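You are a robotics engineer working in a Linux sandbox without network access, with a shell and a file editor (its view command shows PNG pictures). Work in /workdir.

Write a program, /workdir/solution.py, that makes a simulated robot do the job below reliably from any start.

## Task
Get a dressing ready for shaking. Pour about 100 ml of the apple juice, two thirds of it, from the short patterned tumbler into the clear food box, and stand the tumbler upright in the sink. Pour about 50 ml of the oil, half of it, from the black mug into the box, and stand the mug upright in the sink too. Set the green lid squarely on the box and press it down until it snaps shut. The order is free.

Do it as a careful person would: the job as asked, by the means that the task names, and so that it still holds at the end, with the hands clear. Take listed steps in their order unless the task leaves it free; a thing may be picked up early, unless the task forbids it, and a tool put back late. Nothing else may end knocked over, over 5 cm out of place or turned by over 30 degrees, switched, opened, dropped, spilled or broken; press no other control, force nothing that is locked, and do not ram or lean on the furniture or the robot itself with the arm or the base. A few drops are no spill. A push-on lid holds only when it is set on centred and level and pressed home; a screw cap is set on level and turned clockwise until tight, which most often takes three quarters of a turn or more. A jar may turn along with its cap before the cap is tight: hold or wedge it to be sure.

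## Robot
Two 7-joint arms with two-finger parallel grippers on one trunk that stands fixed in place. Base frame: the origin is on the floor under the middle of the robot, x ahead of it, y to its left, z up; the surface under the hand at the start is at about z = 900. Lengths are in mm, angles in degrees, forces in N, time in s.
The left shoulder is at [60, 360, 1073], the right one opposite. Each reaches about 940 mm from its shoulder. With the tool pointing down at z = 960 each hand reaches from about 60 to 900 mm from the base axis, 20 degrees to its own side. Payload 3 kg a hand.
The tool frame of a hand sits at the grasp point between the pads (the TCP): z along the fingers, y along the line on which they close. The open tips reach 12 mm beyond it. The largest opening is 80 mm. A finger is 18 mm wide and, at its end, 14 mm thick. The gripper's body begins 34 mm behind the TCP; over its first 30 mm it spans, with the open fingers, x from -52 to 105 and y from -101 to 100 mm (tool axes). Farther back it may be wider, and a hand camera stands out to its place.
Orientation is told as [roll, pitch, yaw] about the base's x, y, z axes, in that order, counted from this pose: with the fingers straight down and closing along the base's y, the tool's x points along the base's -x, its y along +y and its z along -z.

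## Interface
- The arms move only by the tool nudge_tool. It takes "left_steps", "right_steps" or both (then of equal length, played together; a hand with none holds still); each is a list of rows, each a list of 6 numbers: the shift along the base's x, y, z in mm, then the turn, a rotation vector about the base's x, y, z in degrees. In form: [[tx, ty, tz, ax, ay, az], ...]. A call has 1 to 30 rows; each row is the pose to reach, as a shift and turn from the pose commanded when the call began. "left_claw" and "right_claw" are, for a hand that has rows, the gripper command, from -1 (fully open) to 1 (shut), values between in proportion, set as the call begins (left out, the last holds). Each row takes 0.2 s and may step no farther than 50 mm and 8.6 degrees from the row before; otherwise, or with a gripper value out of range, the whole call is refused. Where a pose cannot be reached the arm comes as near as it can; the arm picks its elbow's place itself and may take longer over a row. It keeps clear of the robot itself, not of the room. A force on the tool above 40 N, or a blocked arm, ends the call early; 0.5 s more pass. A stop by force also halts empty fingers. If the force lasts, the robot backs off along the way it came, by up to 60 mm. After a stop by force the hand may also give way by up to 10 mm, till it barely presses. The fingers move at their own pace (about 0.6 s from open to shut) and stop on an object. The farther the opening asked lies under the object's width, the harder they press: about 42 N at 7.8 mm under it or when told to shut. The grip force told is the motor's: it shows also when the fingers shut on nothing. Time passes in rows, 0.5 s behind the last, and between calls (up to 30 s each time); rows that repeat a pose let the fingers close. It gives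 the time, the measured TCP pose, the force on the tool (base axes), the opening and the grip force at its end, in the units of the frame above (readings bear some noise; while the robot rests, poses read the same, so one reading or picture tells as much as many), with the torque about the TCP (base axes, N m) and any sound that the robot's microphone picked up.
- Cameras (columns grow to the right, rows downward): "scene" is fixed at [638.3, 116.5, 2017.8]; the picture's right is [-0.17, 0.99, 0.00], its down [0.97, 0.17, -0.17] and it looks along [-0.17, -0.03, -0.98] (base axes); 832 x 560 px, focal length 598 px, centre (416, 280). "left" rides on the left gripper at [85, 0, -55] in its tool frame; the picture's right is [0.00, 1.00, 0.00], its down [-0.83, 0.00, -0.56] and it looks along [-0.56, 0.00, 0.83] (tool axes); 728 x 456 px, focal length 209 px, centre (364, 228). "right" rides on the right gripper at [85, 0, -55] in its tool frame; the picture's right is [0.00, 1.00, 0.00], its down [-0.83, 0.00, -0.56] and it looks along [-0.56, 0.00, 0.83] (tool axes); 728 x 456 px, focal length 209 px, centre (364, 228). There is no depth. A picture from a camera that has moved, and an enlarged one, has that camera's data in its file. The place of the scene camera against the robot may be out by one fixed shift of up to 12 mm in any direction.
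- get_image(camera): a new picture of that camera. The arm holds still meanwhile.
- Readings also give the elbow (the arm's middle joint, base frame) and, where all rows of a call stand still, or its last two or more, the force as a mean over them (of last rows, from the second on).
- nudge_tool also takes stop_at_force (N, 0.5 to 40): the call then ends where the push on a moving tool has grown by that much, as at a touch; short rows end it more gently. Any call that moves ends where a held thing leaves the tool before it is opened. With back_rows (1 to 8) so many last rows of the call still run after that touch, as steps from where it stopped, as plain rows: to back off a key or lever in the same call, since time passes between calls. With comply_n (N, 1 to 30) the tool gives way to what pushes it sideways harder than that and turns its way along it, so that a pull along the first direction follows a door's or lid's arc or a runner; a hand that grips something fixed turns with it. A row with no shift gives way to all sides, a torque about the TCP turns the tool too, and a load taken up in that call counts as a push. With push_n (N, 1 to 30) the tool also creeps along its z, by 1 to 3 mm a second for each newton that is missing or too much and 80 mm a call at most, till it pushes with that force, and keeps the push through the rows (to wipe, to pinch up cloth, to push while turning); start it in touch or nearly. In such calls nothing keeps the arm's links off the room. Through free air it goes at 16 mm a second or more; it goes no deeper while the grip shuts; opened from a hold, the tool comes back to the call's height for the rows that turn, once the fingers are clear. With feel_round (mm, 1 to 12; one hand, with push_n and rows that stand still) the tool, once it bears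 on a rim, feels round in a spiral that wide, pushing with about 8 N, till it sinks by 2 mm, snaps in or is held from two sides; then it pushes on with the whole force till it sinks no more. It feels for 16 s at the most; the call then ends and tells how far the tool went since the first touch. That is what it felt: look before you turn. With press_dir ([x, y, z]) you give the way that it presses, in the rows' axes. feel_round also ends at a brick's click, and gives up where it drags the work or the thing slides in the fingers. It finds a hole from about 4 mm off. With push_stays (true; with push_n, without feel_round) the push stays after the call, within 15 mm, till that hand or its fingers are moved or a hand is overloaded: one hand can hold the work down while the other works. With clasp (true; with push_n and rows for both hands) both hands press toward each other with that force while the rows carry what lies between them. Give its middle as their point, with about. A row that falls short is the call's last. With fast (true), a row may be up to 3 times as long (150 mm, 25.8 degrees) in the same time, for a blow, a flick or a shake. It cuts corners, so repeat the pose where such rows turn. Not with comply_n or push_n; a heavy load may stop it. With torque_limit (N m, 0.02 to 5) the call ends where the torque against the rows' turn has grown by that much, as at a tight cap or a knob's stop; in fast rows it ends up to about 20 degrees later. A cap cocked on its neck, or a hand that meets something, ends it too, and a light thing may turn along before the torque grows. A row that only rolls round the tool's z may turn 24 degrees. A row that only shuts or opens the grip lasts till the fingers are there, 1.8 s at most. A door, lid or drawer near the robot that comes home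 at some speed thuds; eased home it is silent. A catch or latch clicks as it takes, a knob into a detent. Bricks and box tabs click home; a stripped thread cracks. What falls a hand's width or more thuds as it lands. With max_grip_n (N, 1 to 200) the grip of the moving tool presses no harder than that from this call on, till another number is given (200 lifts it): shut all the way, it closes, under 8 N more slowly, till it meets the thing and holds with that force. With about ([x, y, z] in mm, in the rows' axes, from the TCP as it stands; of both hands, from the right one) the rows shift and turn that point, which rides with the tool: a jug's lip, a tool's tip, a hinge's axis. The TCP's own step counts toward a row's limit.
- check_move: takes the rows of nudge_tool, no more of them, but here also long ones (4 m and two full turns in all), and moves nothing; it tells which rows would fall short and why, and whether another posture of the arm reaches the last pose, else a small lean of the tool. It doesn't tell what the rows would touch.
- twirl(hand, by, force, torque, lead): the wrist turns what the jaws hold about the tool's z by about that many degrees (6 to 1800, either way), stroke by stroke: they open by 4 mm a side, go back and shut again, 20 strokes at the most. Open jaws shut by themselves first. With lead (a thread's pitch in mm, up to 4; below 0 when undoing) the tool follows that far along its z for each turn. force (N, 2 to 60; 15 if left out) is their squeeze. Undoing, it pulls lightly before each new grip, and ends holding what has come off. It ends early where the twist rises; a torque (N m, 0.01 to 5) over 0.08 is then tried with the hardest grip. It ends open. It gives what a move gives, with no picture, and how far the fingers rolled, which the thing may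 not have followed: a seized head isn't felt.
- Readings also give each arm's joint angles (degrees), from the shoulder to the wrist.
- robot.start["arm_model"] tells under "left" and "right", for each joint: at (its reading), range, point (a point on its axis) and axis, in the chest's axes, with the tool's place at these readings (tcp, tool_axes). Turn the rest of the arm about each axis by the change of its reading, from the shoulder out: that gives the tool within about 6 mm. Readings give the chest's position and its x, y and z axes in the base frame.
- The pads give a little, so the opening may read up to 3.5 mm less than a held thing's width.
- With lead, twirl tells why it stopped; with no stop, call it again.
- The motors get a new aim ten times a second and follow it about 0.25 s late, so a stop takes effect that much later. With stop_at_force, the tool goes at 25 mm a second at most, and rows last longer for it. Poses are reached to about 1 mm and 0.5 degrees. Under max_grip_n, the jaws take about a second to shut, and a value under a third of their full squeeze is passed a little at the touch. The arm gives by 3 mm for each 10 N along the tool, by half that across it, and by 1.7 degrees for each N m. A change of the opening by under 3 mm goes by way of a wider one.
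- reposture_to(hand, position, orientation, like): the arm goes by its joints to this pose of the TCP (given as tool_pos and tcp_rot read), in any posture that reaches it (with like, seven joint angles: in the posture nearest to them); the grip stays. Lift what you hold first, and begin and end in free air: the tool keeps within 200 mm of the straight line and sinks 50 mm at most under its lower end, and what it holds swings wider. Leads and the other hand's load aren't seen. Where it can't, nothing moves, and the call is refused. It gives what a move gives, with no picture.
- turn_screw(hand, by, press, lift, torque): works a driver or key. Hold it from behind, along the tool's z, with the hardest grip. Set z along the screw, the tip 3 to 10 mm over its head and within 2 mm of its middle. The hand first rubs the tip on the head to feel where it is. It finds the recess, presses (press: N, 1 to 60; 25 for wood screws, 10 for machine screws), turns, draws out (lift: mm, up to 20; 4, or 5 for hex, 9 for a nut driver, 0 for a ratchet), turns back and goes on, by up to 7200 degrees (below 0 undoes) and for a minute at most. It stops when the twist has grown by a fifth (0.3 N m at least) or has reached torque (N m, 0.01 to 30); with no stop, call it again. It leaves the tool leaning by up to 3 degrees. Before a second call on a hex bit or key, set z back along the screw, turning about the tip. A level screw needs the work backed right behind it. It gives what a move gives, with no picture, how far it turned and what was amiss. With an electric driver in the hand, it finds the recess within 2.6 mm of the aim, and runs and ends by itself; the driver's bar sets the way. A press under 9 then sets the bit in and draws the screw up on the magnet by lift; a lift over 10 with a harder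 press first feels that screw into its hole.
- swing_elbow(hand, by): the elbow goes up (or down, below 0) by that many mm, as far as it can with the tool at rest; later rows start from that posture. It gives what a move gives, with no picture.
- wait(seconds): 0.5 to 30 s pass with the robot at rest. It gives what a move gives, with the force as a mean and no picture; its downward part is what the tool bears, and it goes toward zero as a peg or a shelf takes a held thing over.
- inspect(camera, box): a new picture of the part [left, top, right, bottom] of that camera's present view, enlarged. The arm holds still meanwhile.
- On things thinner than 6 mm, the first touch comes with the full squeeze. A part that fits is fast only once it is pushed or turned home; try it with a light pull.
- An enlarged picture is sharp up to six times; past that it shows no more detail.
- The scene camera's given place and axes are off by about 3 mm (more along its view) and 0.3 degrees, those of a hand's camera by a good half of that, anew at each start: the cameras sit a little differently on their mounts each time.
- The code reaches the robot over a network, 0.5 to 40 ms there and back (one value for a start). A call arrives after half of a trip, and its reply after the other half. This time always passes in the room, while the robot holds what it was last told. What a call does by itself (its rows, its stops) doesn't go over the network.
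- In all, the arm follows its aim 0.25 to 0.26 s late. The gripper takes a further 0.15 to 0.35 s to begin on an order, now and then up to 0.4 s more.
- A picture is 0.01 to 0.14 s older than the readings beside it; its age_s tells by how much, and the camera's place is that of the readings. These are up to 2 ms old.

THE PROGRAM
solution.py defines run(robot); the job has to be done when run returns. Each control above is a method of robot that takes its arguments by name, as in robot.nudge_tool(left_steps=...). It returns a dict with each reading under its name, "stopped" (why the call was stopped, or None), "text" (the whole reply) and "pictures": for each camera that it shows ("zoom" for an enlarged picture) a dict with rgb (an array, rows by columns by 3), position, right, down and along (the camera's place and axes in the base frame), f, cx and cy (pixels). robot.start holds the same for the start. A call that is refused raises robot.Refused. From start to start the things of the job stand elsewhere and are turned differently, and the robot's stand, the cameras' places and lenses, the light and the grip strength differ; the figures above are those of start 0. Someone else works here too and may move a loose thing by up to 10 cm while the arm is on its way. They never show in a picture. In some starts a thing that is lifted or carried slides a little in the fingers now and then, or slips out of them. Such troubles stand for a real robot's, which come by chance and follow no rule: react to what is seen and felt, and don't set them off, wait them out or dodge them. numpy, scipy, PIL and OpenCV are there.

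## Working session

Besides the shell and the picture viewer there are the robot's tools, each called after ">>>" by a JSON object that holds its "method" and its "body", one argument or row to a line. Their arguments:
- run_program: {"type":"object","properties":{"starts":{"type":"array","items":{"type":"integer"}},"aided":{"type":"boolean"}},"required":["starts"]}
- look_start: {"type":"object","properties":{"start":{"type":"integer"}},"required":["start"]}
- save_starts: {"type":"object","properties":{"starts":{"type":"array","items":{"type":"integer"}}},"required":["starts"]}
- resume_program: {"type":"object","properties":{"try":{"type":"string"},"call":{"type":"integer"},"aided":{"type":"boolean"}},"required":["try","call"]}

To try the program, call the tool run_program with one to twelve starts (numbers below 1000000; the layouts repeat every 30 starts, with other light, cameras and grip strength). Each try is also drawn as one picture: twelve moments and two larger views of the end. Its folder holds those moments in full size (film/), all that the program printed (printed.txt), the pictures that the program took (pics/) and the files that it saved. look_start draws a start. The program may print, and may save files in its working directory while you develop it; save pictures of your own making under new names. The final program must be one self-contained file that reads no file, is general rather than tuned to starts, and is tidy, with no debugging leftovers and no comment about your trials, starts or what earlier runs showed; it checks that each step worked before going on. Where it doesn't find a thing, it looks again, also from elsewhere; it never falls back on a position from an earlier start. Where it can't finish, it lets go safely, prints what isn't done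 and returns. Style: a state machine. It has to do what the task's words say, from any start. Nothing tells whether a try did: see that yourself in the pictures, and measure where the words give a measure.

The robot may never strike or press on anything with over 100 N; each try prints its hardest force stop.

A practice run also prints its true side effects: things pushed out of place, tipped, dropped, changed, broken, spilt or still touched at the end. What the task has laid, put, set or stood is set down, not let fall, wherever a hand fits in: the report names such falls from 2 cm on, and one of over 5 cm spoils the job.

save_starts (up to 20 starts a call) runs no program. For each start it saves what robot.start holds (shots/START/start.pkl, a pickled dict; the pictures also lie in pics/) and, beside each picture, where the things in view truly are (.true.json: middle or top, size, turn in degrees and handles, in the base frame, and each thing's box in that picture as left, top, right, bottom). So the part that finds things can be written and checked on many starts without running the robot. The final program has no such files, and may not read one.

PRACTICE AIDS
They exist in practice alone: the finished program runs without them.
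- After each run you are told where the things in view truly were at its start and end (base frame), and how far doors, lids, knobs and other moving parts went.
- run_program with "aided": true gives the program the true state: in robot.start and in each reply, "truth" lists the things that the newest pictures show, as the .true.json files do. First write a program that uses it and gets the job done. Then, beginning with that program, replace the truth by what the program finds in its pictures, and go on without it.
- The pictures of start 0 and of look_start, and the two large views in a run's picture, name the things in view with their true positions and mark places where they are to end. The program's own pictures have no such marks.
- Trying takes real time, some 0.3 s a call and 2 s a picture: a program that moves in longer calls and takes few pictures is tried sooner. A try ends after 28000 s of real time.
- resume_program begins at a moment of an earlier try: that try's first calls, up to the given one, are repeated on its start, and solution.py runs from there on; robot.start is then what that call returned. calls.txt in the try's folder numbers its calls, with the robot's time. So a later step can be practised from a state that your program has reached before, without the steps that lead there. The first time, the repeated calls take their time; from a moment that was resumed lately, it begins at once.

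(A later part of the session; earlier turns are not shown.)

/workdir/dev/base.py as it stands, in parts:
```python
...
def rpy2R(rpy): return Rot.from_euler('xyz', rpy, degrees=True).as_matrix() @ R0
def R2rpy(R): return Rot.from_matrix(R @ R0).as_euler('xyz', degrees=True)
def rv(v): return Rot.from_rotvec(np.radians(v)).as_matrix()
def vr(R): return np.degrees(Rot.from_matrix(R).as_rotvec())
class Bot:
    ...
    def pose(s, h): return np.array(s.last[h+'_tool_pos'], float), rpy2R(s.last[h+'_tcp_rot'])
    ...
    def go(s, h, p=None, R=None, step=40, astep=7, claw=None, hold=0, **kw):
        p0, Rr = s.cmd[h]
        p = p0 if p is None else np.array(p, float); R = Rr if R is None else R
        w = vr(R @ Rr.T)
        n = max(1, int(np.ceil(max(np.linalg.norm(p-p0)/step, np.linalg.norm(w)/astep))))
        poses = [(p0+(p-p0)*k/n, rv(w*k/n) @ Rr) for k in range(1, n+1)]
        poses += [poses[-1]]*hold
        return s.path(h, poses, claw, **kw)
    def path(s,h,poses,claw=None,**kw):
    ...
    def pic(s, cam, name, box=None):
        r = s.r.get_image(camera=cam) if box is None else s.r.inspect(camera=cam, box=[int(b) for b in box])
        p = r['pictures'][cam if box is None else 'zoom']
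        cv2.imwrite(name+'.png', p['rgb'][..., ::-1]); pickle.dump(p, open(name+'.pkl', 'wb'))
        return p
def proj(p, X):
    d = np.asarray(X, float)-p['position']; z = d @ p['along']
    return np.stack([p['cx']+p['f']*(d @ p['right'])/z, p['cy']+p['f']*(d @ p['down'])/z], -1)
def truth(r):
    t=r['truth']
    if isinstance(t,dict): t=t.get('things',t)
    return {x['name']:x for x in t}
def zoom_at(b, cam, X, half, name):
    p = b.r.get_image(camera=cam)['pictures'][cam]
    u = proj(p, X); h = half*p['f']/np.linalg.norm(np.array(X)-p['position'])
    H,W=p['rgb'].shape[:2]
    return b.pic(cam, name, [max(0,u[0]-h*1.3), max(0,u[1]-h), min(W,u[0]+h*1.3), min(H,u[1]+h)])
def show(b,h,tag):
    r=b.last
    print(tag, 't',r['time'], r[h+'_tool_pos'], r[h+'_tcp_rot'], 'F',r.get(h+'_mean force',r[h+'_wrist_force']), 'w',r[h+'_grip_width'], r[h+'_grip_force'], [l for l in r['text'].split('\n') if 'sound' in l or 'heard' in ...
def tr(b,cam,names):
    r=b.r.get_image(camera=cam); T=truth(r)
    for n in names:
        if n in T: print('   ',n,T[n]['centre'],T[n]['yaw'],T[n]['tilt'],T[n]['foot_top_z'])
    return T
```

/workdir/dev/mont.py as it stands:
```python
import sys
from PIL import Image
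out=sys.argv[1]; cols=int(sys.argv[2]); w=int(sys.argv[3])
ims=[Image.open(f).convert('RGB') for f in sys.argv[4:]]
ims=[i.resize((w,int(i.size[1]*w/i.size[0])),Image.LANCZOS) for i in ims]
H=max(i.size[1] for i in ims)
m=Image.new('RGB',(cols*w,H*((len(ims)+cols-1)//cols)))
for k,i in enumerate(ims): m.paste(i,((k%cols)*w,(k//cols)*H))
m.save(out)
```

```bash
cd /workdir && cat dev/base.py > solution.py; cat >> solution.py <<'E'
def run(robot):
    b = Bot(robot); h='right'
    T = truth(robot.start)
    lid = np.array(T['lid']['centre']); ly=T['lid']['yaw'];box=np.array(T['food box']['centre']); by=T['food box']['yaw']
    # profile across the rim with a finger corner
    R=rv([0,0,0])@rv([0,-35,0])@rpy2R([0,0,0])
    b.go(h,lid+[0,0,60],R,claw=1,hold=3)
    for dx in [None]+list(range(-38,-20,2))+list(range(26,54,2)):
        q=lid+[(dx if dx is not None else 0)+0.5,0,0]
        b.go(h,q+[0,0,30],hold=1); b.go(h,q+[0,0,8],step=1.5,stop_at_force=1.5); b.go(h,hold=2); show(b,h,'prof %s'%dx); b.go(h,q+[0,0,30])
    T=tr(b,h,['lid'])
    lid = np.array(T['lid']['centre']); ly=T['lid']['yaw']
    A=rv([0,0,ly+90]); roll=-4
    g = lid+A@[-42,0,0]
    R=A@rv([2.7,0,0])@rv([0,roll,0])@rpy2R([0,0,90])
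    b.go(h, g+[0,0,50], R, claw=0.45, hold=2)
    b.go(h, g+[0,0,26], hold=2)
    r=b.go(h, g+[0,0,5], step=1, stop_at_force=2); show(b,h,'touch')
    b.go(h, b.cmd[h][0]+[0,0,-3],hold=2); show(b,h,'down')
    b.go(h, claw=1, hold=6); show(b,h,'closed')
    p=b.cmd[h][0].copy()
    b.go(h, p+[0,0,20], step=10,hold=2); show(b,h,'lifted'); tr(b,h,['lid'])
    b.go(h, p+[0,60,260], step=20,hold=2); show(b,h,'lifted'); T=tr(b,h,['lid'])
    b.go('left',[480,60,1120],rpy2R([0,-56,-90]))
    zoom_at(b,'left',T['lid']['centre'],80,'u1')
    b.go('left',[560,20,1170],rpy2R([0,-56,-100]))
    zoom_at(b,'left',T['lid']['centre'],80,'u2')
    zoom_at(b,'left',b.cmd[h][0],25,'u3')
    b.go('left',[500,300,1250],rpy2R([0,0,0]))
    b.go(h, p+[0,60,100], step=20,hold=2); T=tr(b,h,['lid'])
    p,Rc=b.pose(h)
    off=np.array(T['lid']['centre'])-p
    dy=(by-T['lid']['yaw']+90)%180-90
    Rd=rv([0,0,dy])@rv([-2.7,0,0])
    pt=box+[0,0,60]-Rd@off
    b.go(h, pt, Rd@Rc, step=15,astep=4,hold=2); show(b,h,'over'); T=tr(b,h,['lid','food box'])
    b.go(h, b.cmd[h][0]+np.r_[(box-T['lid']['centre'])[:2],0],hold=2)
    r=b.go(h, b.cmd[h][0]+[0,0,-45], step=1.5, stop_at_force=2); show(b,h,'set'); T=tr(b,h,['lid','food box'])
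    zoom_at(b,h,box+[0,0,40],70,'d')
    b.go(h, claw=0.1, hold=5); b.go(h,b.cmd[h][0]+[0,0,30]); T=tr(b,h,['lid','food box'])
    b.go(h, np.r_[box[:2],1000], rpy2R([0,0,by]),claw=1,hold=3)
    for f in (10,20,30,39):
        r=b.go(h, np.r_[box[:2],955], step=1, stop_at_force=f); print([l for l in r['text'].split('\n') if not l.startswith(('left','right_','chest'))]); b.go(h,hold=2); show(b,h,'press');  T=tr(b,h,['lid','food box'])
        b.go(h, np.r_[box[:2],990])
    b.go(h, box+[0,-120,150],claw=-1)
    zoom_at(b,h,box+[0,0,20],90,'e')
E
```

```text
(no output)
```

>>> {"method": "run_program", "body": {
  "starts": [0],
  "aided": true
}}

```text
start 0: the program ran to its end; ended at 196 s after 149 calls; force stops 1, the hardest at 41 N; side effects: none; picture: runs/007_start0/film.png
truly, at the start (base frame, mm): patterned tumbler middle [752.0, 59.0, 946.0], turned -78.0 degrees; food box middle [477.0, -135.0, 930.0], turned 19.0 degrees; sink bowl top [721.0, 408.0, 750.0], turned -90.0 degrees; mug middle [379.0, 406.0, 941.0], turned -174.0 degrees; beer bottle middle [676.0, 124.0, 1004.0], turned -90.0 degrees; table fork middle [549.0, 162.0, 907.0], turned -17.0 degrees; lid middle [490.0, -321.0, 913.0], turned -90.0 degrees; dish drainer middle [798.0, -177.0, 950.0], turned -90.0 degrees; mixer tap spout middle [929.0, 528.0, 1170.0], turned to 24.0 degrees (shut 0.0, open 60.0); dish brush middle [589.0, 75.0, 922.0], turned -24.0 degrees; tall glass middle [810.0, 125.0, 964.0], turned -82.0 degrees; sink plug middle [465.0, 630.0, 913.0], turned -90.0 degrees
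truly, at the end (base frame, mm): patterned tumbler middle [752.0, 59.0, 946.0], turned -78.0 degrees; food box middle [480.0, -135.0, 930.0], turned 20.0 degrees; sink bowl top [721.0, 408.0, 750.0], turned -90.0 degrees; lid middle [480.0, -135.0, 959.0], turned -160.0 degrees; beer bottle middle [676.0, 124.0, 1004.0], turned -90.0 degrees; dish drainer middle [798.0, -177.0, 950.0], turned -90.0 degrees; table fork middle [549.0, 162.0, 907.0], turned -17.0 degrees; dish brush middle [589.0, 75.0, 922.0], turned -24.0 degrees; sprayer pump head middle [739.0, -472.0, 945.0], turned -5.0 degrees; relief valve middle [728.0, -563.0, 960.0], slid to -0.0 (shut 0.0, open 8.0); sprayer plunger middle [715.0, -579.0, 928.0], slid to 0.0 (shut 0.0, open 85.0)
truly, parts that move: mixer tap spout turns from 0 (shut) to 60 (open) degrees: 24 at the start, 24 to 24 on the way, 24 at the end; relief valve slides from 0 (shut) to 8 (open) mm: -0 at the start, -0 to -0 on the way, -0 at the end; sprayer plunger slides from 0 (shut) to 85 (open) mm: 0 at the start, 0 to 0 on the way, 0 at the end; thumb lever turns from 0 (shut) to 14 (open) degrees: -0 at the start, -0 to -0 on the way, -0 at the end
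force on the tool changed by as much as was asked; the commanded pose now lies on the row's line, as far along as the tool got
['time: 168.2', "right joints allow a turn about the tool's z of: [110.0, -210.0]", 'heard: snap', "stopped in row 30 (right hand): the force on the tool changed by as much as was asked; the commanded pose now lies on the row's line, as far along as the tool got"]
press t 169.3 [476.9, -135.6, 976.9] [-0.2, 0.1, 18.9] F [-0.01, -0.06, 0.04] w 0.0 32.5 []
    lid [478.0, -135.0, 959.0] -161.0 0 [951.0, 968.0]
    food box [478.0, -135.0, 930.0] 19.0 0 [900.0, 961.0]
STOP stopped in row 24 (right hand): the force on the tool changed by as much as was asked; the commanded pose now lies on the row's line, as far along as the tool got
['time: 175.4', "right joints allow a turn about the tool's z of: [110.0, -210.0]", "stopped in row 24 (right hand): the force on the tool changed by as much as was asked; the commanded pose now lies on the row's line, as far along as the tool got"]
press t 176.5 [476.4, -136.1, 976.4] [-0.1, 0.4, 18.9] F [0.04, 0.25, 1.73] w 0.0 32.2 []
    lid [478.0, -135.0, 959.0] -161.0 0 [951.0, 968.0]
    food box [478.0, -135.0, 930.0] 19.0 0 [900.0, 961.0]
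STOP stopped in row 29 (right hand): the force on the tool changed by as much as was asked; the commanded pose now lies on the row's line, as far along as the tool got
['time: 183.6', "right joints allow a turn about the tool's z of: [110.0, -210.0]", "stopped in row 29 (right hand): the force on the tool changed by as much as was asked; the commanded pose now lies on the row's line, as far along as the tool got"]
press t 184.7 [476.8, -135.1, 976.2] [-0.2, 0.0, 18.9] F [-0.27, -0.31, 2.77] w 0.0 32.5 []
    lid [478.0, -135.0, 959.0] -161.0 0 [951.0, 968.0]
    food box [478.0, -135.0, 930.0] 19.0 0 [900.0, 961.0]
STOP stopped in row 3 (right hand): the force on the tool passed its limit at 41 N (the readings are from after the stop); the commanded pose is now the measured one
['time: 193.0', "right joints allow a turn about the tool's z of: [110.0, -210.0]", 'stops so far: 1, the hardest at 41 N', 'stopped in row 3 (right hand): the force on the tool passed its limit at 41 N (the readings are from after the stop); the commanded pose is now the measured one']
press t 194.1 [479.2, -133.7, 976.2] [-0.1, -0.6, 19.0] F [-0.25, -0.25, 3.18] w 0.3 0.4 []
    lid [480.0, -135.0, 959.0] -160.0 0 [951.0, 968.0]
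    food box [480.0, -135.0, 930.0] 20.0 0 [900.0, 961.0]
```

```bash
cd /workdir; d=$(ls -d runs/* | tail -1); grep -v "changed by as much" $d/printed.txt | cut -c1-130 | head -38; cd $d; python3 ../../dev/mont.py ../../dev/m.png 3 560 u1.png u2.png u3.png d.png e.png
```

```text
prof None t 7.0 [490.3, -321.1, 934.1] [0.1, -34.9, 0.0] F [-0.04, 0.05, 0.38] w 0.0 32.7 []
prof -38 t 13.4 [452.2, -321.4, 936.9] [0.2, -35.0, 0.0] F [-0.21, 0.15, 1.0] w 0.0 32.6 []
prof -36 t 18.5 [455.3, -321.4, 933.5] [0.2, -35.0, 0.0] F [-0.19, -0.1, 0.86] w 0.0 32.5 []
prof -34 t 23.4 [456.1, -320.9, 933.8] [0.2, -35.0, 0.0] F [-0.24, -0.2, 0.75] w 0.0 32.5 []
prof -32 t 28.3 [458.4, -319.6, 933.8] [0.2, -35.0, 0.0] F [0.09, -0.08, 0.5] w 0.0 32.3 []
prof -30 t 33.1 [460.7, -320.9, 933.6] [0.2, -35.0, 0.0] F [-0.07, -0.17, 1.32] w 0.0 32.7 []
prof -28 t 38.0 [462.0, -321.3, 933.5] [0.2, -35.0, 0.0] F [0.05, -0.14, 1.17] w 0.0 32.7 []
prof -26 t 42.9 [464.6, -321.2, 933.8] [0.2, -35.0, 0.0] F [0.4, 0.1, 0.86] w 0.0 32.4 []
prof -24 t 47.8 [466.9, -321.1, 933.8] [0.2, -35.0, 0.0] F [-0.13, 0.31, 0.42] w 0.0 32.2 []
prof -22 t 52.9 [468.5, -321.1, 933.7] [0.2, -35.0, 0.0] F [-0.3, 0.33, 0.76] w 0.0 33.0 []
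prof 26 t 57.8 [516.9, -321.6, 933.8] [0.2, -35.0, 0.0] F [-0.29, -0.01, 0.58] w 0.0 32.4 []
prof 28 t 62.8 [518.4, -319.7, 933.8] [0.2, -35.0, 0.0] F [0.01, 0.13, 0.67] w 0.0 32.6 []
prof 30 t 67.8 [519.9, -321.3, 933.8] [0.2, -35.0, 0.0] F [0.06, 0.08, 1.04] w 0.0 32.5 []
prof 32 t 72.6 [522.1, -321.7, 933.6] [0.2, -35.0, 0.0] F [0.06, 0.06, 0.57] w 0.0 32.5 []
prof 34 t 77.4 [524.6, -321.1, 934.4] [0.2, -35.0, 0.0] F [-0.23, 0.02, 0.7] w 0.0 32.5 []
prof 36 t 82.2 [527.1, -320.7, 935.1] [0.1, -35.0, 0.0] F [-0.29, 0.27, 0.49] w 0.0 32.6 []
prof 38 t 86.9 [528.6, -320.7, 935.1] [0.1, -35.0, 0.0] F [-0.03, -0.05, -0.12] w 0.0 33.1 []
prof 40 t 91.6 [530.6, -321.2, 935.4] [0.1, -35.0, 0.0] F [0.24, -0.14, 0.51] w 0.0 32.4 []
prof 42 t 96.4 [531.8, -321.2, 935.1] [0.2, -35.0, 0.0] F [-0.06, -0.06, 0.43] w 0.0 32.5 []
prof 44 t 101.2 [533.5, -320.8, 934.8] [0.2, -35.0, 0.0] F [-0.05, -0.13, 0.38] w 0.0 32.6 []
prof 46 t 105.8 [536.8, -320.8, 936.0] [0.2, -35.0, 0.0] F [-0.17, 0.08, 0.15] w 0.0 32.5 []
prof 48 t 110.2 [538.4, -321.6, 937.5] [0.1, -35.0, 0.0] F [-0.1, -0.11, 0.08] w 0.0 32.8 []
prof 50 t 114.8 [540.9, -320.4, 936.9] [0.2, -35.0, 0.0] F [0.33, -0.42, 0.73] w 0.0 32.8 []
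prof 52 t 119.2 [542.2, -321.6, 936.6] [0.2, -35.0, 0.0] F [0.47, 0.14, 0.56] w 0.0 32.6 []
    lid [495.0, -324.0, 913.0] -92.0 3 [900.0, 927.0]
touch t 127.8 [453.3, -322.2, 929.4] [-4.1, -2.8, 88.0] F [0.3, -0.7, 1.0] w 21.7 0.3 []
down t 128.9 [453.2, -322.2, 928.9] [-4.3, -2.8, 88.1] F [-2.2, -0.56, 6.77] w 21.7 0.0 []
closed t 131.2 [453.7, -322.1, 929.0] [-4.5, -2.9, 88.1] F [-1.91, -0.19, 6.44] w 10.7 42.2 []
lifted t 132.5 [452.7, -322.1, 945.7] [-4.2, -2.8, 88.1] F [0.14, 0.16, 0.02] w 10.7 42.1 []
    lid [496.0, -324.0, 931.0] -92.0 4 [916.0, 945.0]
lifted t 136.1 [452.0, -262.2, 1184.5] [-4.2, -2.8, 88.1] F [-0.16, 0.23, -0.08] w 10.7 42.2 []
    lid [496.0, -264.0, 1169.0] -92.0 4 [1154.0, 1184.0]
    lid [497.0, -264.0, 1012.0] -92.0 4 [997.0, 1027.0]
over t 151.6 [462.3, -93.4, 1004.5] [-4.3, -0.2, 19.2] F [0.06, 0.01, -0.4] w 10.7 41.8 []
    lid [476.0, -135.0, 990.0] -161.0 2 [979.0, 1001.0]
    food box [477.0, -135.0, 930.0] 19.0 0 [900.0, 961.0]
set t 157.3 [464.3, -92.1, 977.5] [-4.3, -0.2, 19.2] F [-0.4, -0.7, 1.0] w 10.7 41.9 []
    lid [478.0, -134.0, 962.0] -161.0 2 [951.0, 973.0]
```

View /workdir/dev/m.png

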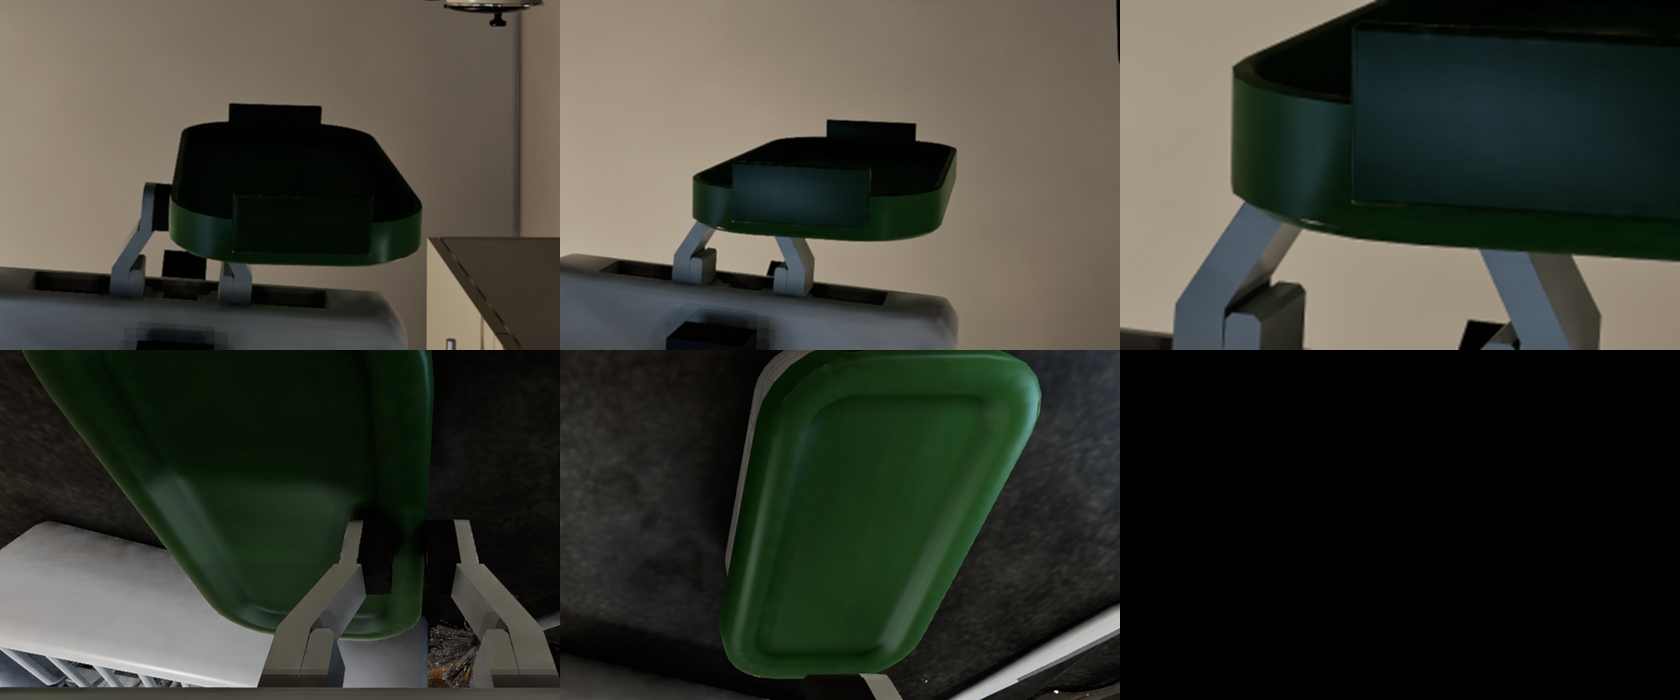

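```bash
cd /workdir; d=$(ls -d runs/* | tail -1); grep -v "^STOP" $d/printed.txt | cut -c1-170 | sed -n 38,52p; python3 - <<'E'
import pickle,numpy as np
s=pickle.load(open('/workdir/shots/0/start.pkl','rb'))
E
```

```text
    lid [478.0, -134.0, 962.0] -161.0 2 [951.0, 973.0]
    food box [478.0, -134.0, 931.0] 19.0 1 [900.0, 961.0]
    lid [478.0, -135.0, 961.0] -161.0 0 [952.0, 969.0]
    food box [478.0, -134.0, 930.0] 19.0 0 [900.0, 961.0]
['time: 168.2', "right joints allow a turn about the tool's z of: [110.0, -210.0]", 'heard: snap', "stopped in row 30 (right hand): the force on the tool changed by as mu
press t 169.3 [476.9, -135.6, 976.9] [-0.2, 0.1, 18.9] F [-0.01, -0.06, 0.04] w 0.0 32.5 []
    lid [478.0, -135.0, 959.0] -161.0 0 [951.0, 968.0]
    food box [478.0, -135.0, 930.0] 19.0 0 [900.0, 961.0]
['time: 175.4', "right joints allow a turn about the tool's z of: [110.0, -210.0]", "stopped in row 24 (right hand): the force on the tool changed by as much as was asked
press t 176.5 [476.4, -136.1, 976.4] [-0.1, 0.4, 18.9] F [0.04, 0.25, 1.73] w 0.0 32.2 []
    lid [478.0, -135.0, 959.0] -161.0 0 [951.0, 968.0]
    food box [478.0, -135.0, 930.0] 19.0 0 [900.0, 961.0]
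['time: 183.6', "right joints allow a turn about the tool's z of: [110.0, -210.0]", "stopped in row 29 (right hand): the force on the tool changed by as much as was asked
press t 184.7 [476.8, -135.1, 976.2] [-0.2, 0.0, 18.9] F [-0.27, -0.31, 2.77] w 0.0 32.5 []
    lid [478.0, -135.0, 959.0] -161.0 0 [951.0, 968.0]
```

```bash
cd /workdir && cat dev/base.py > solution.py; cat >> solution.py <<'E'
def run(robot):
    b = Bot(robot); h='right'
    b.go('right', [560,-200,1200], rpy2R([0,0,0]))
    b.go('left', [560,280,1290], rpy2R([0,-50,-90]))
    out={}
    for n,yaw in (('a',0),('b',90)):
        b.go('right', [560,-200,1200], rpy2R([0,0,yaw]),hold=2)
        zoom_at(b,'left',[540,-200,1320],190,'hand_'+n); out[n]=b.pose('right')
        show(b,'right',n); show(b,'left',n)
    pickle.dump(out,open('poses.pkl','wb'))
    r=robot.check_move(left_steps=[[0,0,-100,0,0,0],[400,0,-100,0,0,0],[0,0,0,0,0,170]])
    print(r['text']); print(r.keys())
    r=robot.check_move(left_steps=[[0,0,-100,0,0,0]])
    print(r['text']); print(r.keys())
    b.go('left', [600,400,1100], rpy2R([0,0,0]))
    b.pic('left','sink')
    b.go('left', [450,600,1200], rpy2R([0,0,-30]))
    b.pic('left','tap')
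E
```

```text
(no output)
```

>>> {"method": "run_program", "body": {
  "starts": [0]
}}

```text
start 0: the program ran to its end; ended at 15 s after 14 calls; force stops 0; side effects: none; picture: runs/008_start0/film.png
truly, at the start (base frame, mm): patterned tumbler middle [752.0, 59.0, 946.0], turned -78.0 degrees; food box middle [477.0, -135.0, 930.0], turned 19.0 degrees; sink bowl top [721.0, 408.0, 750.0], turned -90.0 degrees; mug middle [379.0, 406.0, 941.0], turned -174.0 degrees; beer bottle middle [676.0, 124.0, 1004.0], turned -90.0 degrees; table fork middle [549.0, 162.0, 907.0], turned -17.0 degrees; lid middle [490.0, -321.0, 913.0], turned -90.0 degrees; dish drainer middle [798.0, -177.0, 950.0], turned -90.0 degrees; mixer tap spout middle [929.0, 528.0, 1170.0], turned to 24.0 degrees (shut 0.0, open 60.0); dish brush middle [589.0, 75.0, 922.0], turned -24.0 degrees; tall glass middle [810.0, 125.0, 964.0], turned -82.0 degrees; sink plug middle [465.0, 630.0, 913.0], turned -90.0 degrees
truly, at the end (base frame, mm): patterned tumbler middle [752.0, 59.0, 946.0], turned -78.0 degrees; food box middle [477.0, -135.0, 930.0], turned 19.0 degrees; sink bowl top [721.0, 408.0, 750.0], turned -90.0 degrees; mug middle [379.0, 406.0, 941.0], turned -174.0 degrees; sink plug middle [465.0, 630.0, 913.0], turned -90.0 degrees; lid middle [490.0, -321.0, 913.0], turned -90.0 degrees; spoon middle [475.0, 800.0, 909.0], turned -78.0 degrees; dish drainer middle [798.0, -177.0, 950.0], turned -90.0 degrees; dish brush middle [589.0, 75.0, 922.0], turned -24.0 degrees; beer bottle middle [676.0, 124.0, 1004.0], turned -90.0 degrees
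truly, parts that move: mixer tap spout turns from 0 (shut) to 60 (open) degrees: 24 at the start, 24 to 24 on the way, 24 at the end; soap pump slides from 0 (shut) to 11 (open) mm: -0 at the start, -0 to -0 on the way, -0 at the end; tap lever turns from 0 (shut) to 40 (open) degrees: 0 at the start, 0 to 0 on the way, 0 at the end
a t 6.2 [561.2, -199.7, 1198.7] [0.0, 0.0, 0.0] F [0.3, 0.05, -0.21] w 79.9 0.1 []
a t 6.2 [560.0, 280.4, 1290.1] [0.1, -50.0, -89.8] F [-0.09, 0.09, 0.11] w 80.0 0.1 []
b t 9.8 [560.3, -199.3, 1199.6] [0.2, 0.1, 89.7] F [0.03, 0.23, 0.2] w 79.9 0.1 []
b t 9.8 [560.0, 280.4, 1290.1] [0.1, -50.0, -89.8] F [0.17, 0.01, 0.04] w 80.0 0.0 []
left hand would fall short: row 2, 3 (row 2: the arm is stretched; short by 142.0 mm and 0.0 degrees; another posture of the arm reaches the last pose)
dict_keys(['stopped', 'text', 'left hand would fall short', 'pictures'])
every row is in reach
dict_keys(['stopped', 'text', 'every row is in reach', 'pictures'])
```

```bash
cd /workdir; d=$(ls -d runs/* | tail -1); cd $d; cat > /workdir/dev/t.py <<'E'
import pickle,numpy as np,cv2,sys
sys.path.insert(0,'/workdir/dev')
from base import *
po=pickle.load(open('poses.pkl','rb')); ims=[]
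for n in 'ab':
    p=pickle.load(open(f'hand_{n}.pkl','rb')); P,R=po[n]
    ax=0 if n=='a' else 1
    u,v=np.meshgrid(np.arange(-170,170,.5),np.arange(-290,30,.5))
    X=P+u[...,None]*R[:,ax]+v[...,None]*R[:,2]
    m=proj(p,X).astype(np.float32)
    im=cv2.remap(p['rgb'][...,::-1].copy(),m[...,0]-.5,m[...,1]-.5,cv2.INTER_LINEAR)
    im=(255*(im/255.)**.6).astype(np.uint8)
    for g in range(-150,170,50): cv2.line(im,((g+170)*2,0),((g+170)*2,640),(0,255,0),1); cv2.putText(im,str(g),((g+170)*2,630),0,.4,(0,0,255))
    for g in range(-250,30,50): cv2.line(im,(0,(g+290)*2),(680,(g+290)*2),(0,255,0),1); cv2.putText(im,str(g),(0,(g+290)*2),0,.4,(0,0,255))
    ims.append(im); print(p['position'])
cv2.imwrite('/workdir/dev/m.png',np.hstack(ims))
E
python3 /workdir/dev/t.py; python3 ../../dev/mont.py ../../dev/m2.png 2 728 sink.png tap.png
```

```text
[ 560.4  377.2 1260.3]
[ 560.4  377.2 1260.3]
```

View /workdir/dev/m.png

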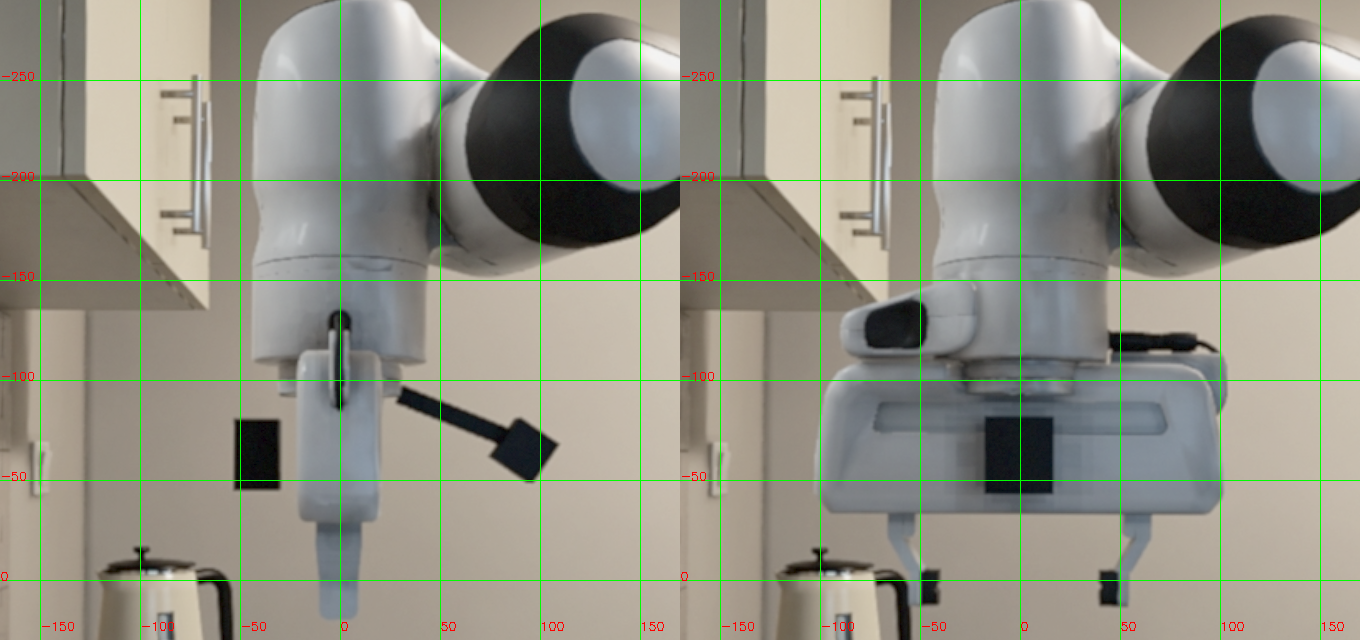

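View /workdir/dev/m2.png

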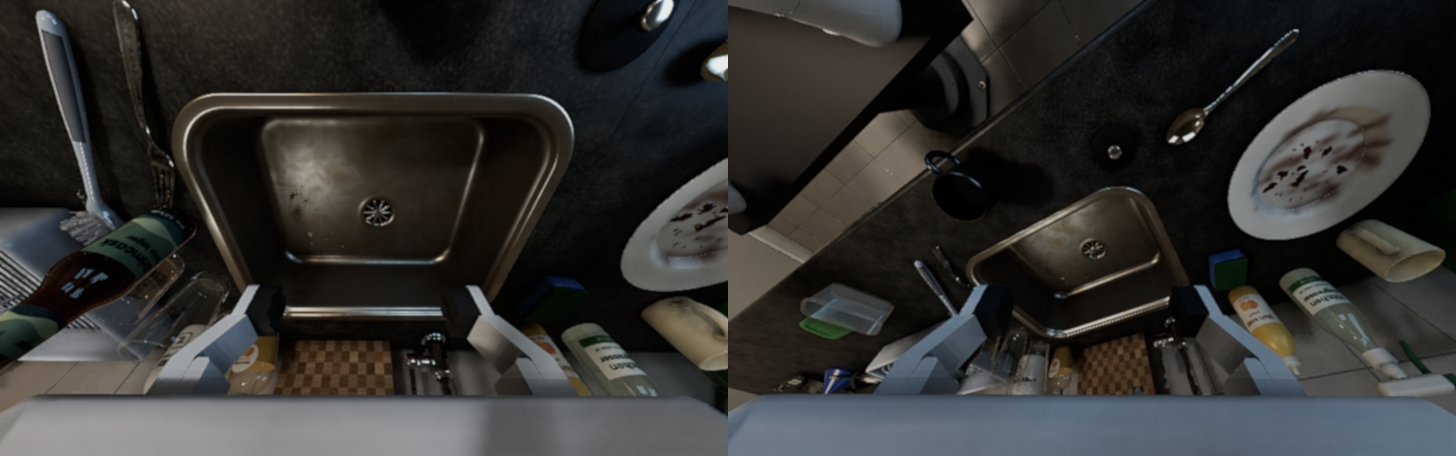

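```bash
cd /workdir; cat >> dev/base.py <<'E'
def circ(c,r,z,n=90):
    a=np.linspace(0,2*np.pi,n); return np.c_[c[0]+r*np.cos(a),c[1]+r*np.sin(a),np.full(n,z)]
def draw(im,p,X,col=(0,255,0),s=1):
    for u in proj(p,X)*s:
        if np.all(np.abs(u)<1e4): cv2.circle(im,(int(u[0]),int(u[1])),1,col,-1)
def gam(p,g=.6): return np.ascontiguousarray((255*(p['rgb'][...,::-1]/255.)**g).astype(np.uint8))
def ortho(p,c,z,half,res,g=.6):
    u,v=np.meshgrid(np.arange(-half,half,res),np.arange(-half,half,res))
    X=np.stack([c[0]+v,c[1]+u,np.full(u.shape,float(z))],-1); m=proj(p,X).astype(np.float32)
    return cv2.remap(gam(p,g),m[...,0]-.5,m[...,1]-.5,cv2.INTER_LINEAR)
def grid(im,half,res,st=50):
    for g in np.arange(-(half//st)*st,half,st):
        k=int((g+half)/res); cv2.line(im,(k,0),(k,im.shape[0]),(0,160,0),1); cv2.line(im,(0,k),(im.shape[1],k),(0,160,0),1); cv2.putText(im,str(int(g)),(k,12),0,.4,(0,0,255))
    return im
E
cat > dev/t.py <<'E'
import sys; sys.path.insert(0,'/workdir/dev')
from base import *
L=lambda n,r='003':pickle.load(open(f'/workdir/runs/{r}_start0/{n}.pkl','rb'))
ims=[]
for n in ['tum_a','tum_b']:
    p=L(n); im=gam(p)
    draw(im,p,circ((752,59),41.5,993)); draw(im,p,circ((752,59),34,950),(0,0,255)); draw(im,p,circ((752,59),32,900),(255,0,0)); draw(im,p,circ((810,125),43,1029),(255,255,0))
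    ims.append(im)
for n in ['mug_a','mug_b']:
    p=L(n); im=gam(p); c=np.array([379,406])+17*np.array([np.cos(np.radians(6)),np.sin(np.radians(6))])
    draw(im,p,circ(c,40.5,982)); draw(im,p,circ(c,36,930),(0,0,255)); draw(im,p,circ(c,40.5,900),(255,0,0))
    ims.append(im)
ims=[cv2.resize(i,(728,456)) for i in ims]
cv2.imwrite('/workdir/dev/m.png',np.vstack([np.hstack(ims[:2]),np.hstack(ims[2:])]))
p=L('sink','008')
a=grid(ortho(p,(721,408),900,280,1),280,1)
p=L('scene'); b=grid(ortho(p,(721,408),750,280,1),280,1)
p=L('box_a'); c=ortho(p,(477,-135),961,112,.4); c=grid(cv2.warpAffine(c,cv2.getRotationMatrix2D((280,280),-19,1),(560,560)),112,.4,20)
cv2.imwrite('/workdir/dev/m2.png',np.hstack([a,b,c]))
E
python3 dev/t.py
```

```text
(no output)
```

View /workdir/dev/m.png

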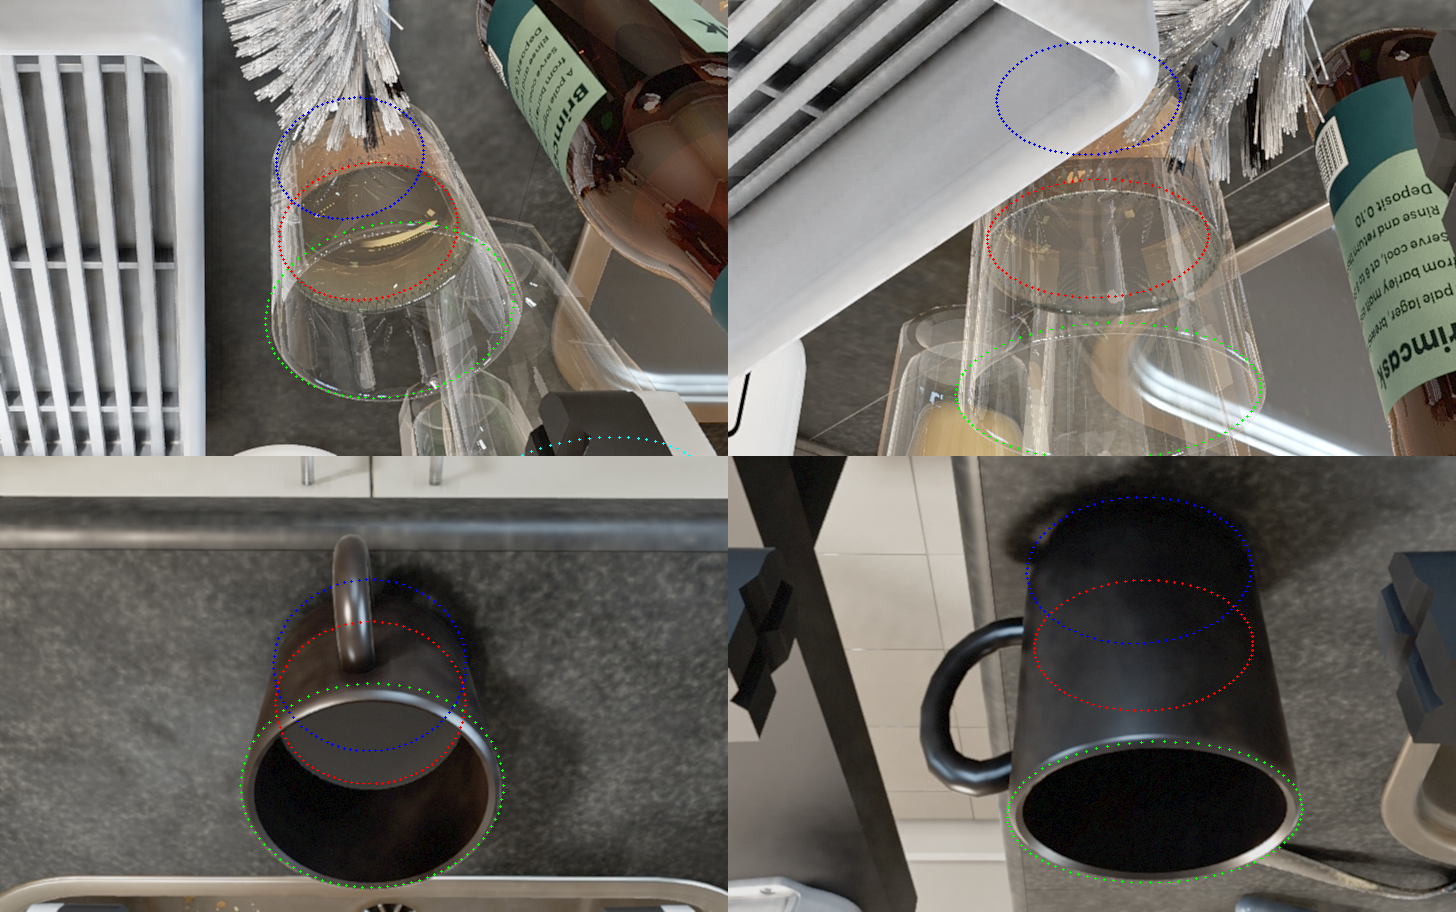

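View /workdir/dev/m2.png

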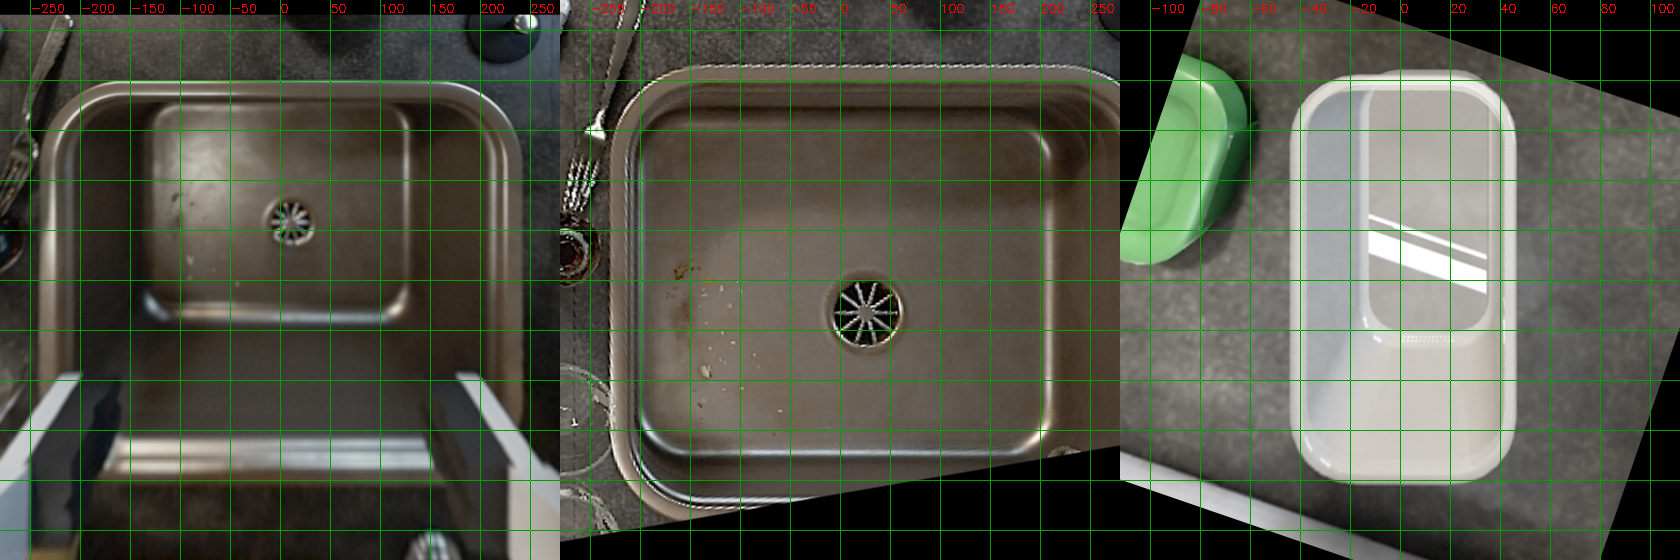

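```bash
cd /workdir && cat dev/base.py > solution.py; cat >> solution.py <<'E'
def run(robot):
    b = Bot(robot); h='left'; log=[]
    b.go('right', [400,-550,1250], rpy2R([0,0,0]))
    def seg(p,R,n=3):
        p0,Rr=b.cmd[h]; w=vr(R@Rr.T); p=np.array(p,float)
        for k in range(1,n+1):
            b.go(h,p0+(p-p0)*k/n,rv(w*k/n)@Rr,step=30,astep=6)
            log.append((b.cmd[h],b.pose(h),b.last[h+'_joint angles']))
        print(p,R2rpy(R).round(),b.last[h+'_tool_pos'],b.last[h+'_tcp_rot'],b.last[h+'_joint angles'],b.last[h+'_elbow'])
    log.append((b.cmd[h],b.pose(h),b.last[h+'_joint angles']))
    Y=lambda y:rpy2R([0,0,y])
    t0=time.time()
    seg([700,50,1200],Y(0))
    seg([700,50,1200],Y(-90))
    seg([450,-100,1150],Y(-90))
    seg([450,-100,1100],rv([0,-70,0])@Y(-90))
    seg([450,-100,1150],Y(-90))
    seg([450,-100,1100],rv([-50,-50,0])@Y(-90))
    seg([450,-100,1150],Y(-90))
    seg([450,-100,1150],Y(45))
    seg([450,-100,1100],rv([50,-50,0])@Y(45))
    seg([450,-100,1150],Y(45))
    seg([450,-100,1150],Y(135))
    seg([450,-100,1100],rv([-50,-50,0])@Y(135))
    seg([450,-100,1150],Y(135))
    seg([650,330,1150],Y(90))
    seg([650,330,900],Y(90))
    seg([650,330,1150],Y(90))
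    seg([330,330,1150],Y(0))
    seg([330,330,1020],Y(0))
    seg([540,339,1234],Y(0))
    pickle.dump((log,robot.start['arm_model']),open('log.pkl','wb'))
E
```

```text
(no output)
```

>>> {"method": "run_program", "body": {
  "starts": [0]
}}

```text
start 0: the program ran to its end; ended at 85 s after 58 calls; force stops 0; side effects: none; picture: runs/009_start0/film.png
truly, at the start (base frame, mm): patterned tumbler middle [752.0, 59.0, 946.0], turned -78.0 degrees; food box middle [477.0, -135.0, 930.0], turned 19.0 degrees; sink bowl top [721.0, 408.0, 750.0], turned -90.0 degrees; mug middle [379.0, 406.0, 941.0], turned -174.0 degrees; beer bottle middle [676.0, 124.0, 1004.0], turned -90.0 degrees; table fork middle [549.0, 162.0, 907.0], turned -17.0 degrees; lid middle [490.0, -321.0, 913.0], turned -90.0 degrees; dish drainer middle [798.0, -177.0, 950.0], turned -90.0 degrees; mixer tap spout middle [929.0, 528.0, 1170.0], turned to 24.0 degrees (shut 0.0, open 60.0); dish brush middle [589.0, 75.0, 922.0], turned -24.0 degrees; tall glass middle [810.0, 125.0, 964.0], turned -82.0 degrees; sink plug middle [465.0, 630.0, 913.0], turned -90.0 degrees
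truly, at the end (base frame, mm): patterned tumbler middle [752.0, 59.0, 946.0], turned -78.0 degrees; food box middle [477.0, -135.0, 930.0], turned 19.0 degrees; sink bowl top [721.0, 408.0, 750.0], turned -90.0 degrees; mug middle [379.0, 406.0, 941.0], turned -174.0 degrees; beer bottle middle [676.0, 124.0, 1004.0], turned -90.0 degrees; table fork middle [549.0, 162.0, 907.0], turned -17.0 degrees; lid middle [490.0, -321.0, 913.0], turned -90.0 degrees; mixer tap spout middle [929.0, 528.0, 1170.0], turned to 24.0 degrees (shut 0.0, open 60.0); relief valve middle [728.0, -563.0, 960.0], slid to -0.0 (shut 0.0, open 8.0); dish brush middle [589.0, 75.0, 922.0], turned -24.0 degrees; tall glass middle [810.0, 125.0, 964.0], turned -82.0 degrees; sink plug middle [465.0, 630.0, 913.0], turned -90.0 degrees
truly, parts that move: mixer tap spout turns from 0 (shut) to 60 (open) degrees: 24 at the start, 24 to 24 on the way, 24 at the end; relief valve slides from 0 (shut) to 8 (open) mm: -0 at the start, -0 to -0 on the way, -0 at the end; soap pump slides from 0 (shut) to 11 (open) mm: -0 at the start, -0 to -0 on the way, -0 at the end; tap lever turns from 0 (shut) to 40 (open) degrees: 0 at the start, 0 to 0 on the way, 0 at the end
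97.0, 269.6, 1281.1]
[ 450. -100. 1150.] [  0.   0. -90.] [449.1, -100.4, 1150.2] [0.2, 0.1, -89.9] [19.1, 8.7, 33.1, 97.4, -5.1, 75.3, -36.6] [154.6, 279.8, 1375.3]
[ 450. -100. 1100.] [ 70.  -0. -90.] [450.3, -99.1, 1100.0] [70.0, 0.0, -90.1] [23.5, 1.0, 37.9, 127.3, -91.1, 55.8, 33.1] [106.2, 287.3, 1390.3]
[ 450. -100. 1150.] [  0.   0. -90.] [449.6, -100.5, 1150.2] [0.0, -0.1, -89.8] [19.8, 8.7, 32.2, 97.4, -4.7, 75.2, -36.9] [156.0, 279.4, 1378.0]
[ 450. -100. 1100.] [  64.  -42. -117.] [449.4, -98.8, 1099.8] [64.0, -41.9, -116.7] [-37.2, -61.6, 84.4, 132.8, 143.1, 31.6, -133.0] [-109.1, 128.3, 1229.8]
[ 450. -100. 1150.] [  0.   0. -90.] [448.9, -100.1, 1150.2] [-0.1, 0.1, -89.9] [-62.1, -41.6, 88.2, 94.7, 41.5, 87.8, -66.6] [36.8, 140.2, 1310.2]
[ 450. -100. 1150.] [ 0.  0. 45.] [449.7, -100.3, 1149.9] [0.0, 0.0, 45.0] [-66.2, -61.4, 75.7, 92.7, 60.1, 101.2, 59.5] [24.1, 83.5, 1243.6]
[ 450. -100. 1100.] [ -0. -71.  45.] [449.7, -99.3, 1100.3] [-0.4, -70.6, 45.2] [-53.5, -86.7, 82.9, 100.4, 17.8, 74.0, 77.2] [-61.2, 60.4, 1099.8]
[ 450. -100. 1150.] [ 0.  0. 45.] [449.4, -100.3, 1150.6] [-0.1, -0.2, 44.9] [-62.3, -44.5, 86.3, 94.4, 44.2, 89.3, 66.9] [36.1, 129.8, 1301.3]
[ 450. -100. 1150.] [  0.   0. 135.] [450.2, -100.1, 1149.7] [-0.2, 0.1, 110.8] [-81.2, -91.0, 51.7, 91.2, 90.3, 128.1, 119.0] [77.8, 36.3, 1119.1]
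[ 450. -100. 1100.] [ -0.  71. 135.] [449.6, -99.2, 1099.7] [-50.3, 59.2, 80.8] [-38.8, -80.0, 82.9, 135.5, 141.4, 42.1, 84.3] [-129.3, 98.9, 1138.7]
[ 450. -100. 1150.] [  0.   0. 135.] [449.2, -100.0, 1150.4] [-0.3, 0.0, 110.3] [-79.9, -89.3, 53.4, 91.0, 88.2, 126.4, 118.5] [71.0, 38.7, 1124.8]
[ 650.  330. 1150.] [ 0.  0. 90.] [650.6, 330.3, 1149.2] [0.1, 0.2, 65.4] [-114.7, -70.8, 68.6, 94.4, 68.1, 108.8, 29.0] [249.6, 130.1, 1205.2]
[650. 330. 900.] [ 0.  0. 90.] [649.3, 329.8, 898.8] [0.1, 0.2, 65.6] [-108.2, -82.7, 89.8, 112.1, 83.1, 87.6, 25.4] [237.5, 89.3, 1113.4]
[ 650.  330. 1150.] [ 0.  0. 90.] [647.4, 330.2, 1149.8] [0.1, 0.0, 65.6] [-113.0, -68.4, 69.9, 95.5, 65.6, 106.5, 29.7] [243.8, 132.3, 1216.7]
[ 330.  330. 1150.] [0. 0. 0.] [329.3, 330.2, 1150.0] [-0.1, 0.0, -24.5] [-60.7, -78.0, 37.8, 147.6, 38.2, 103.9, -65.4] [-40.1, 76.2, 1203.7]
[ 330.  330. 1020.] [0. 0. 0.] [329.5, 330.4, 1019.1] [-0.1, 0.2, -24.3] [-54.6, -83.7, 54.1, 163.8, 53.6, 93.5, -65.9] [-61.8, 70.8, 1155.7]
[ 540.  339. 1234.] [0. 0. 0.] [539.5, 338.2, 1234.6] [-0.1, 0.3, -24.3] [-90.3, -51.6, 59.0, 106.5, 43.2, 102.3, -57.5] [131.6, 138.4, 1300.5]
```

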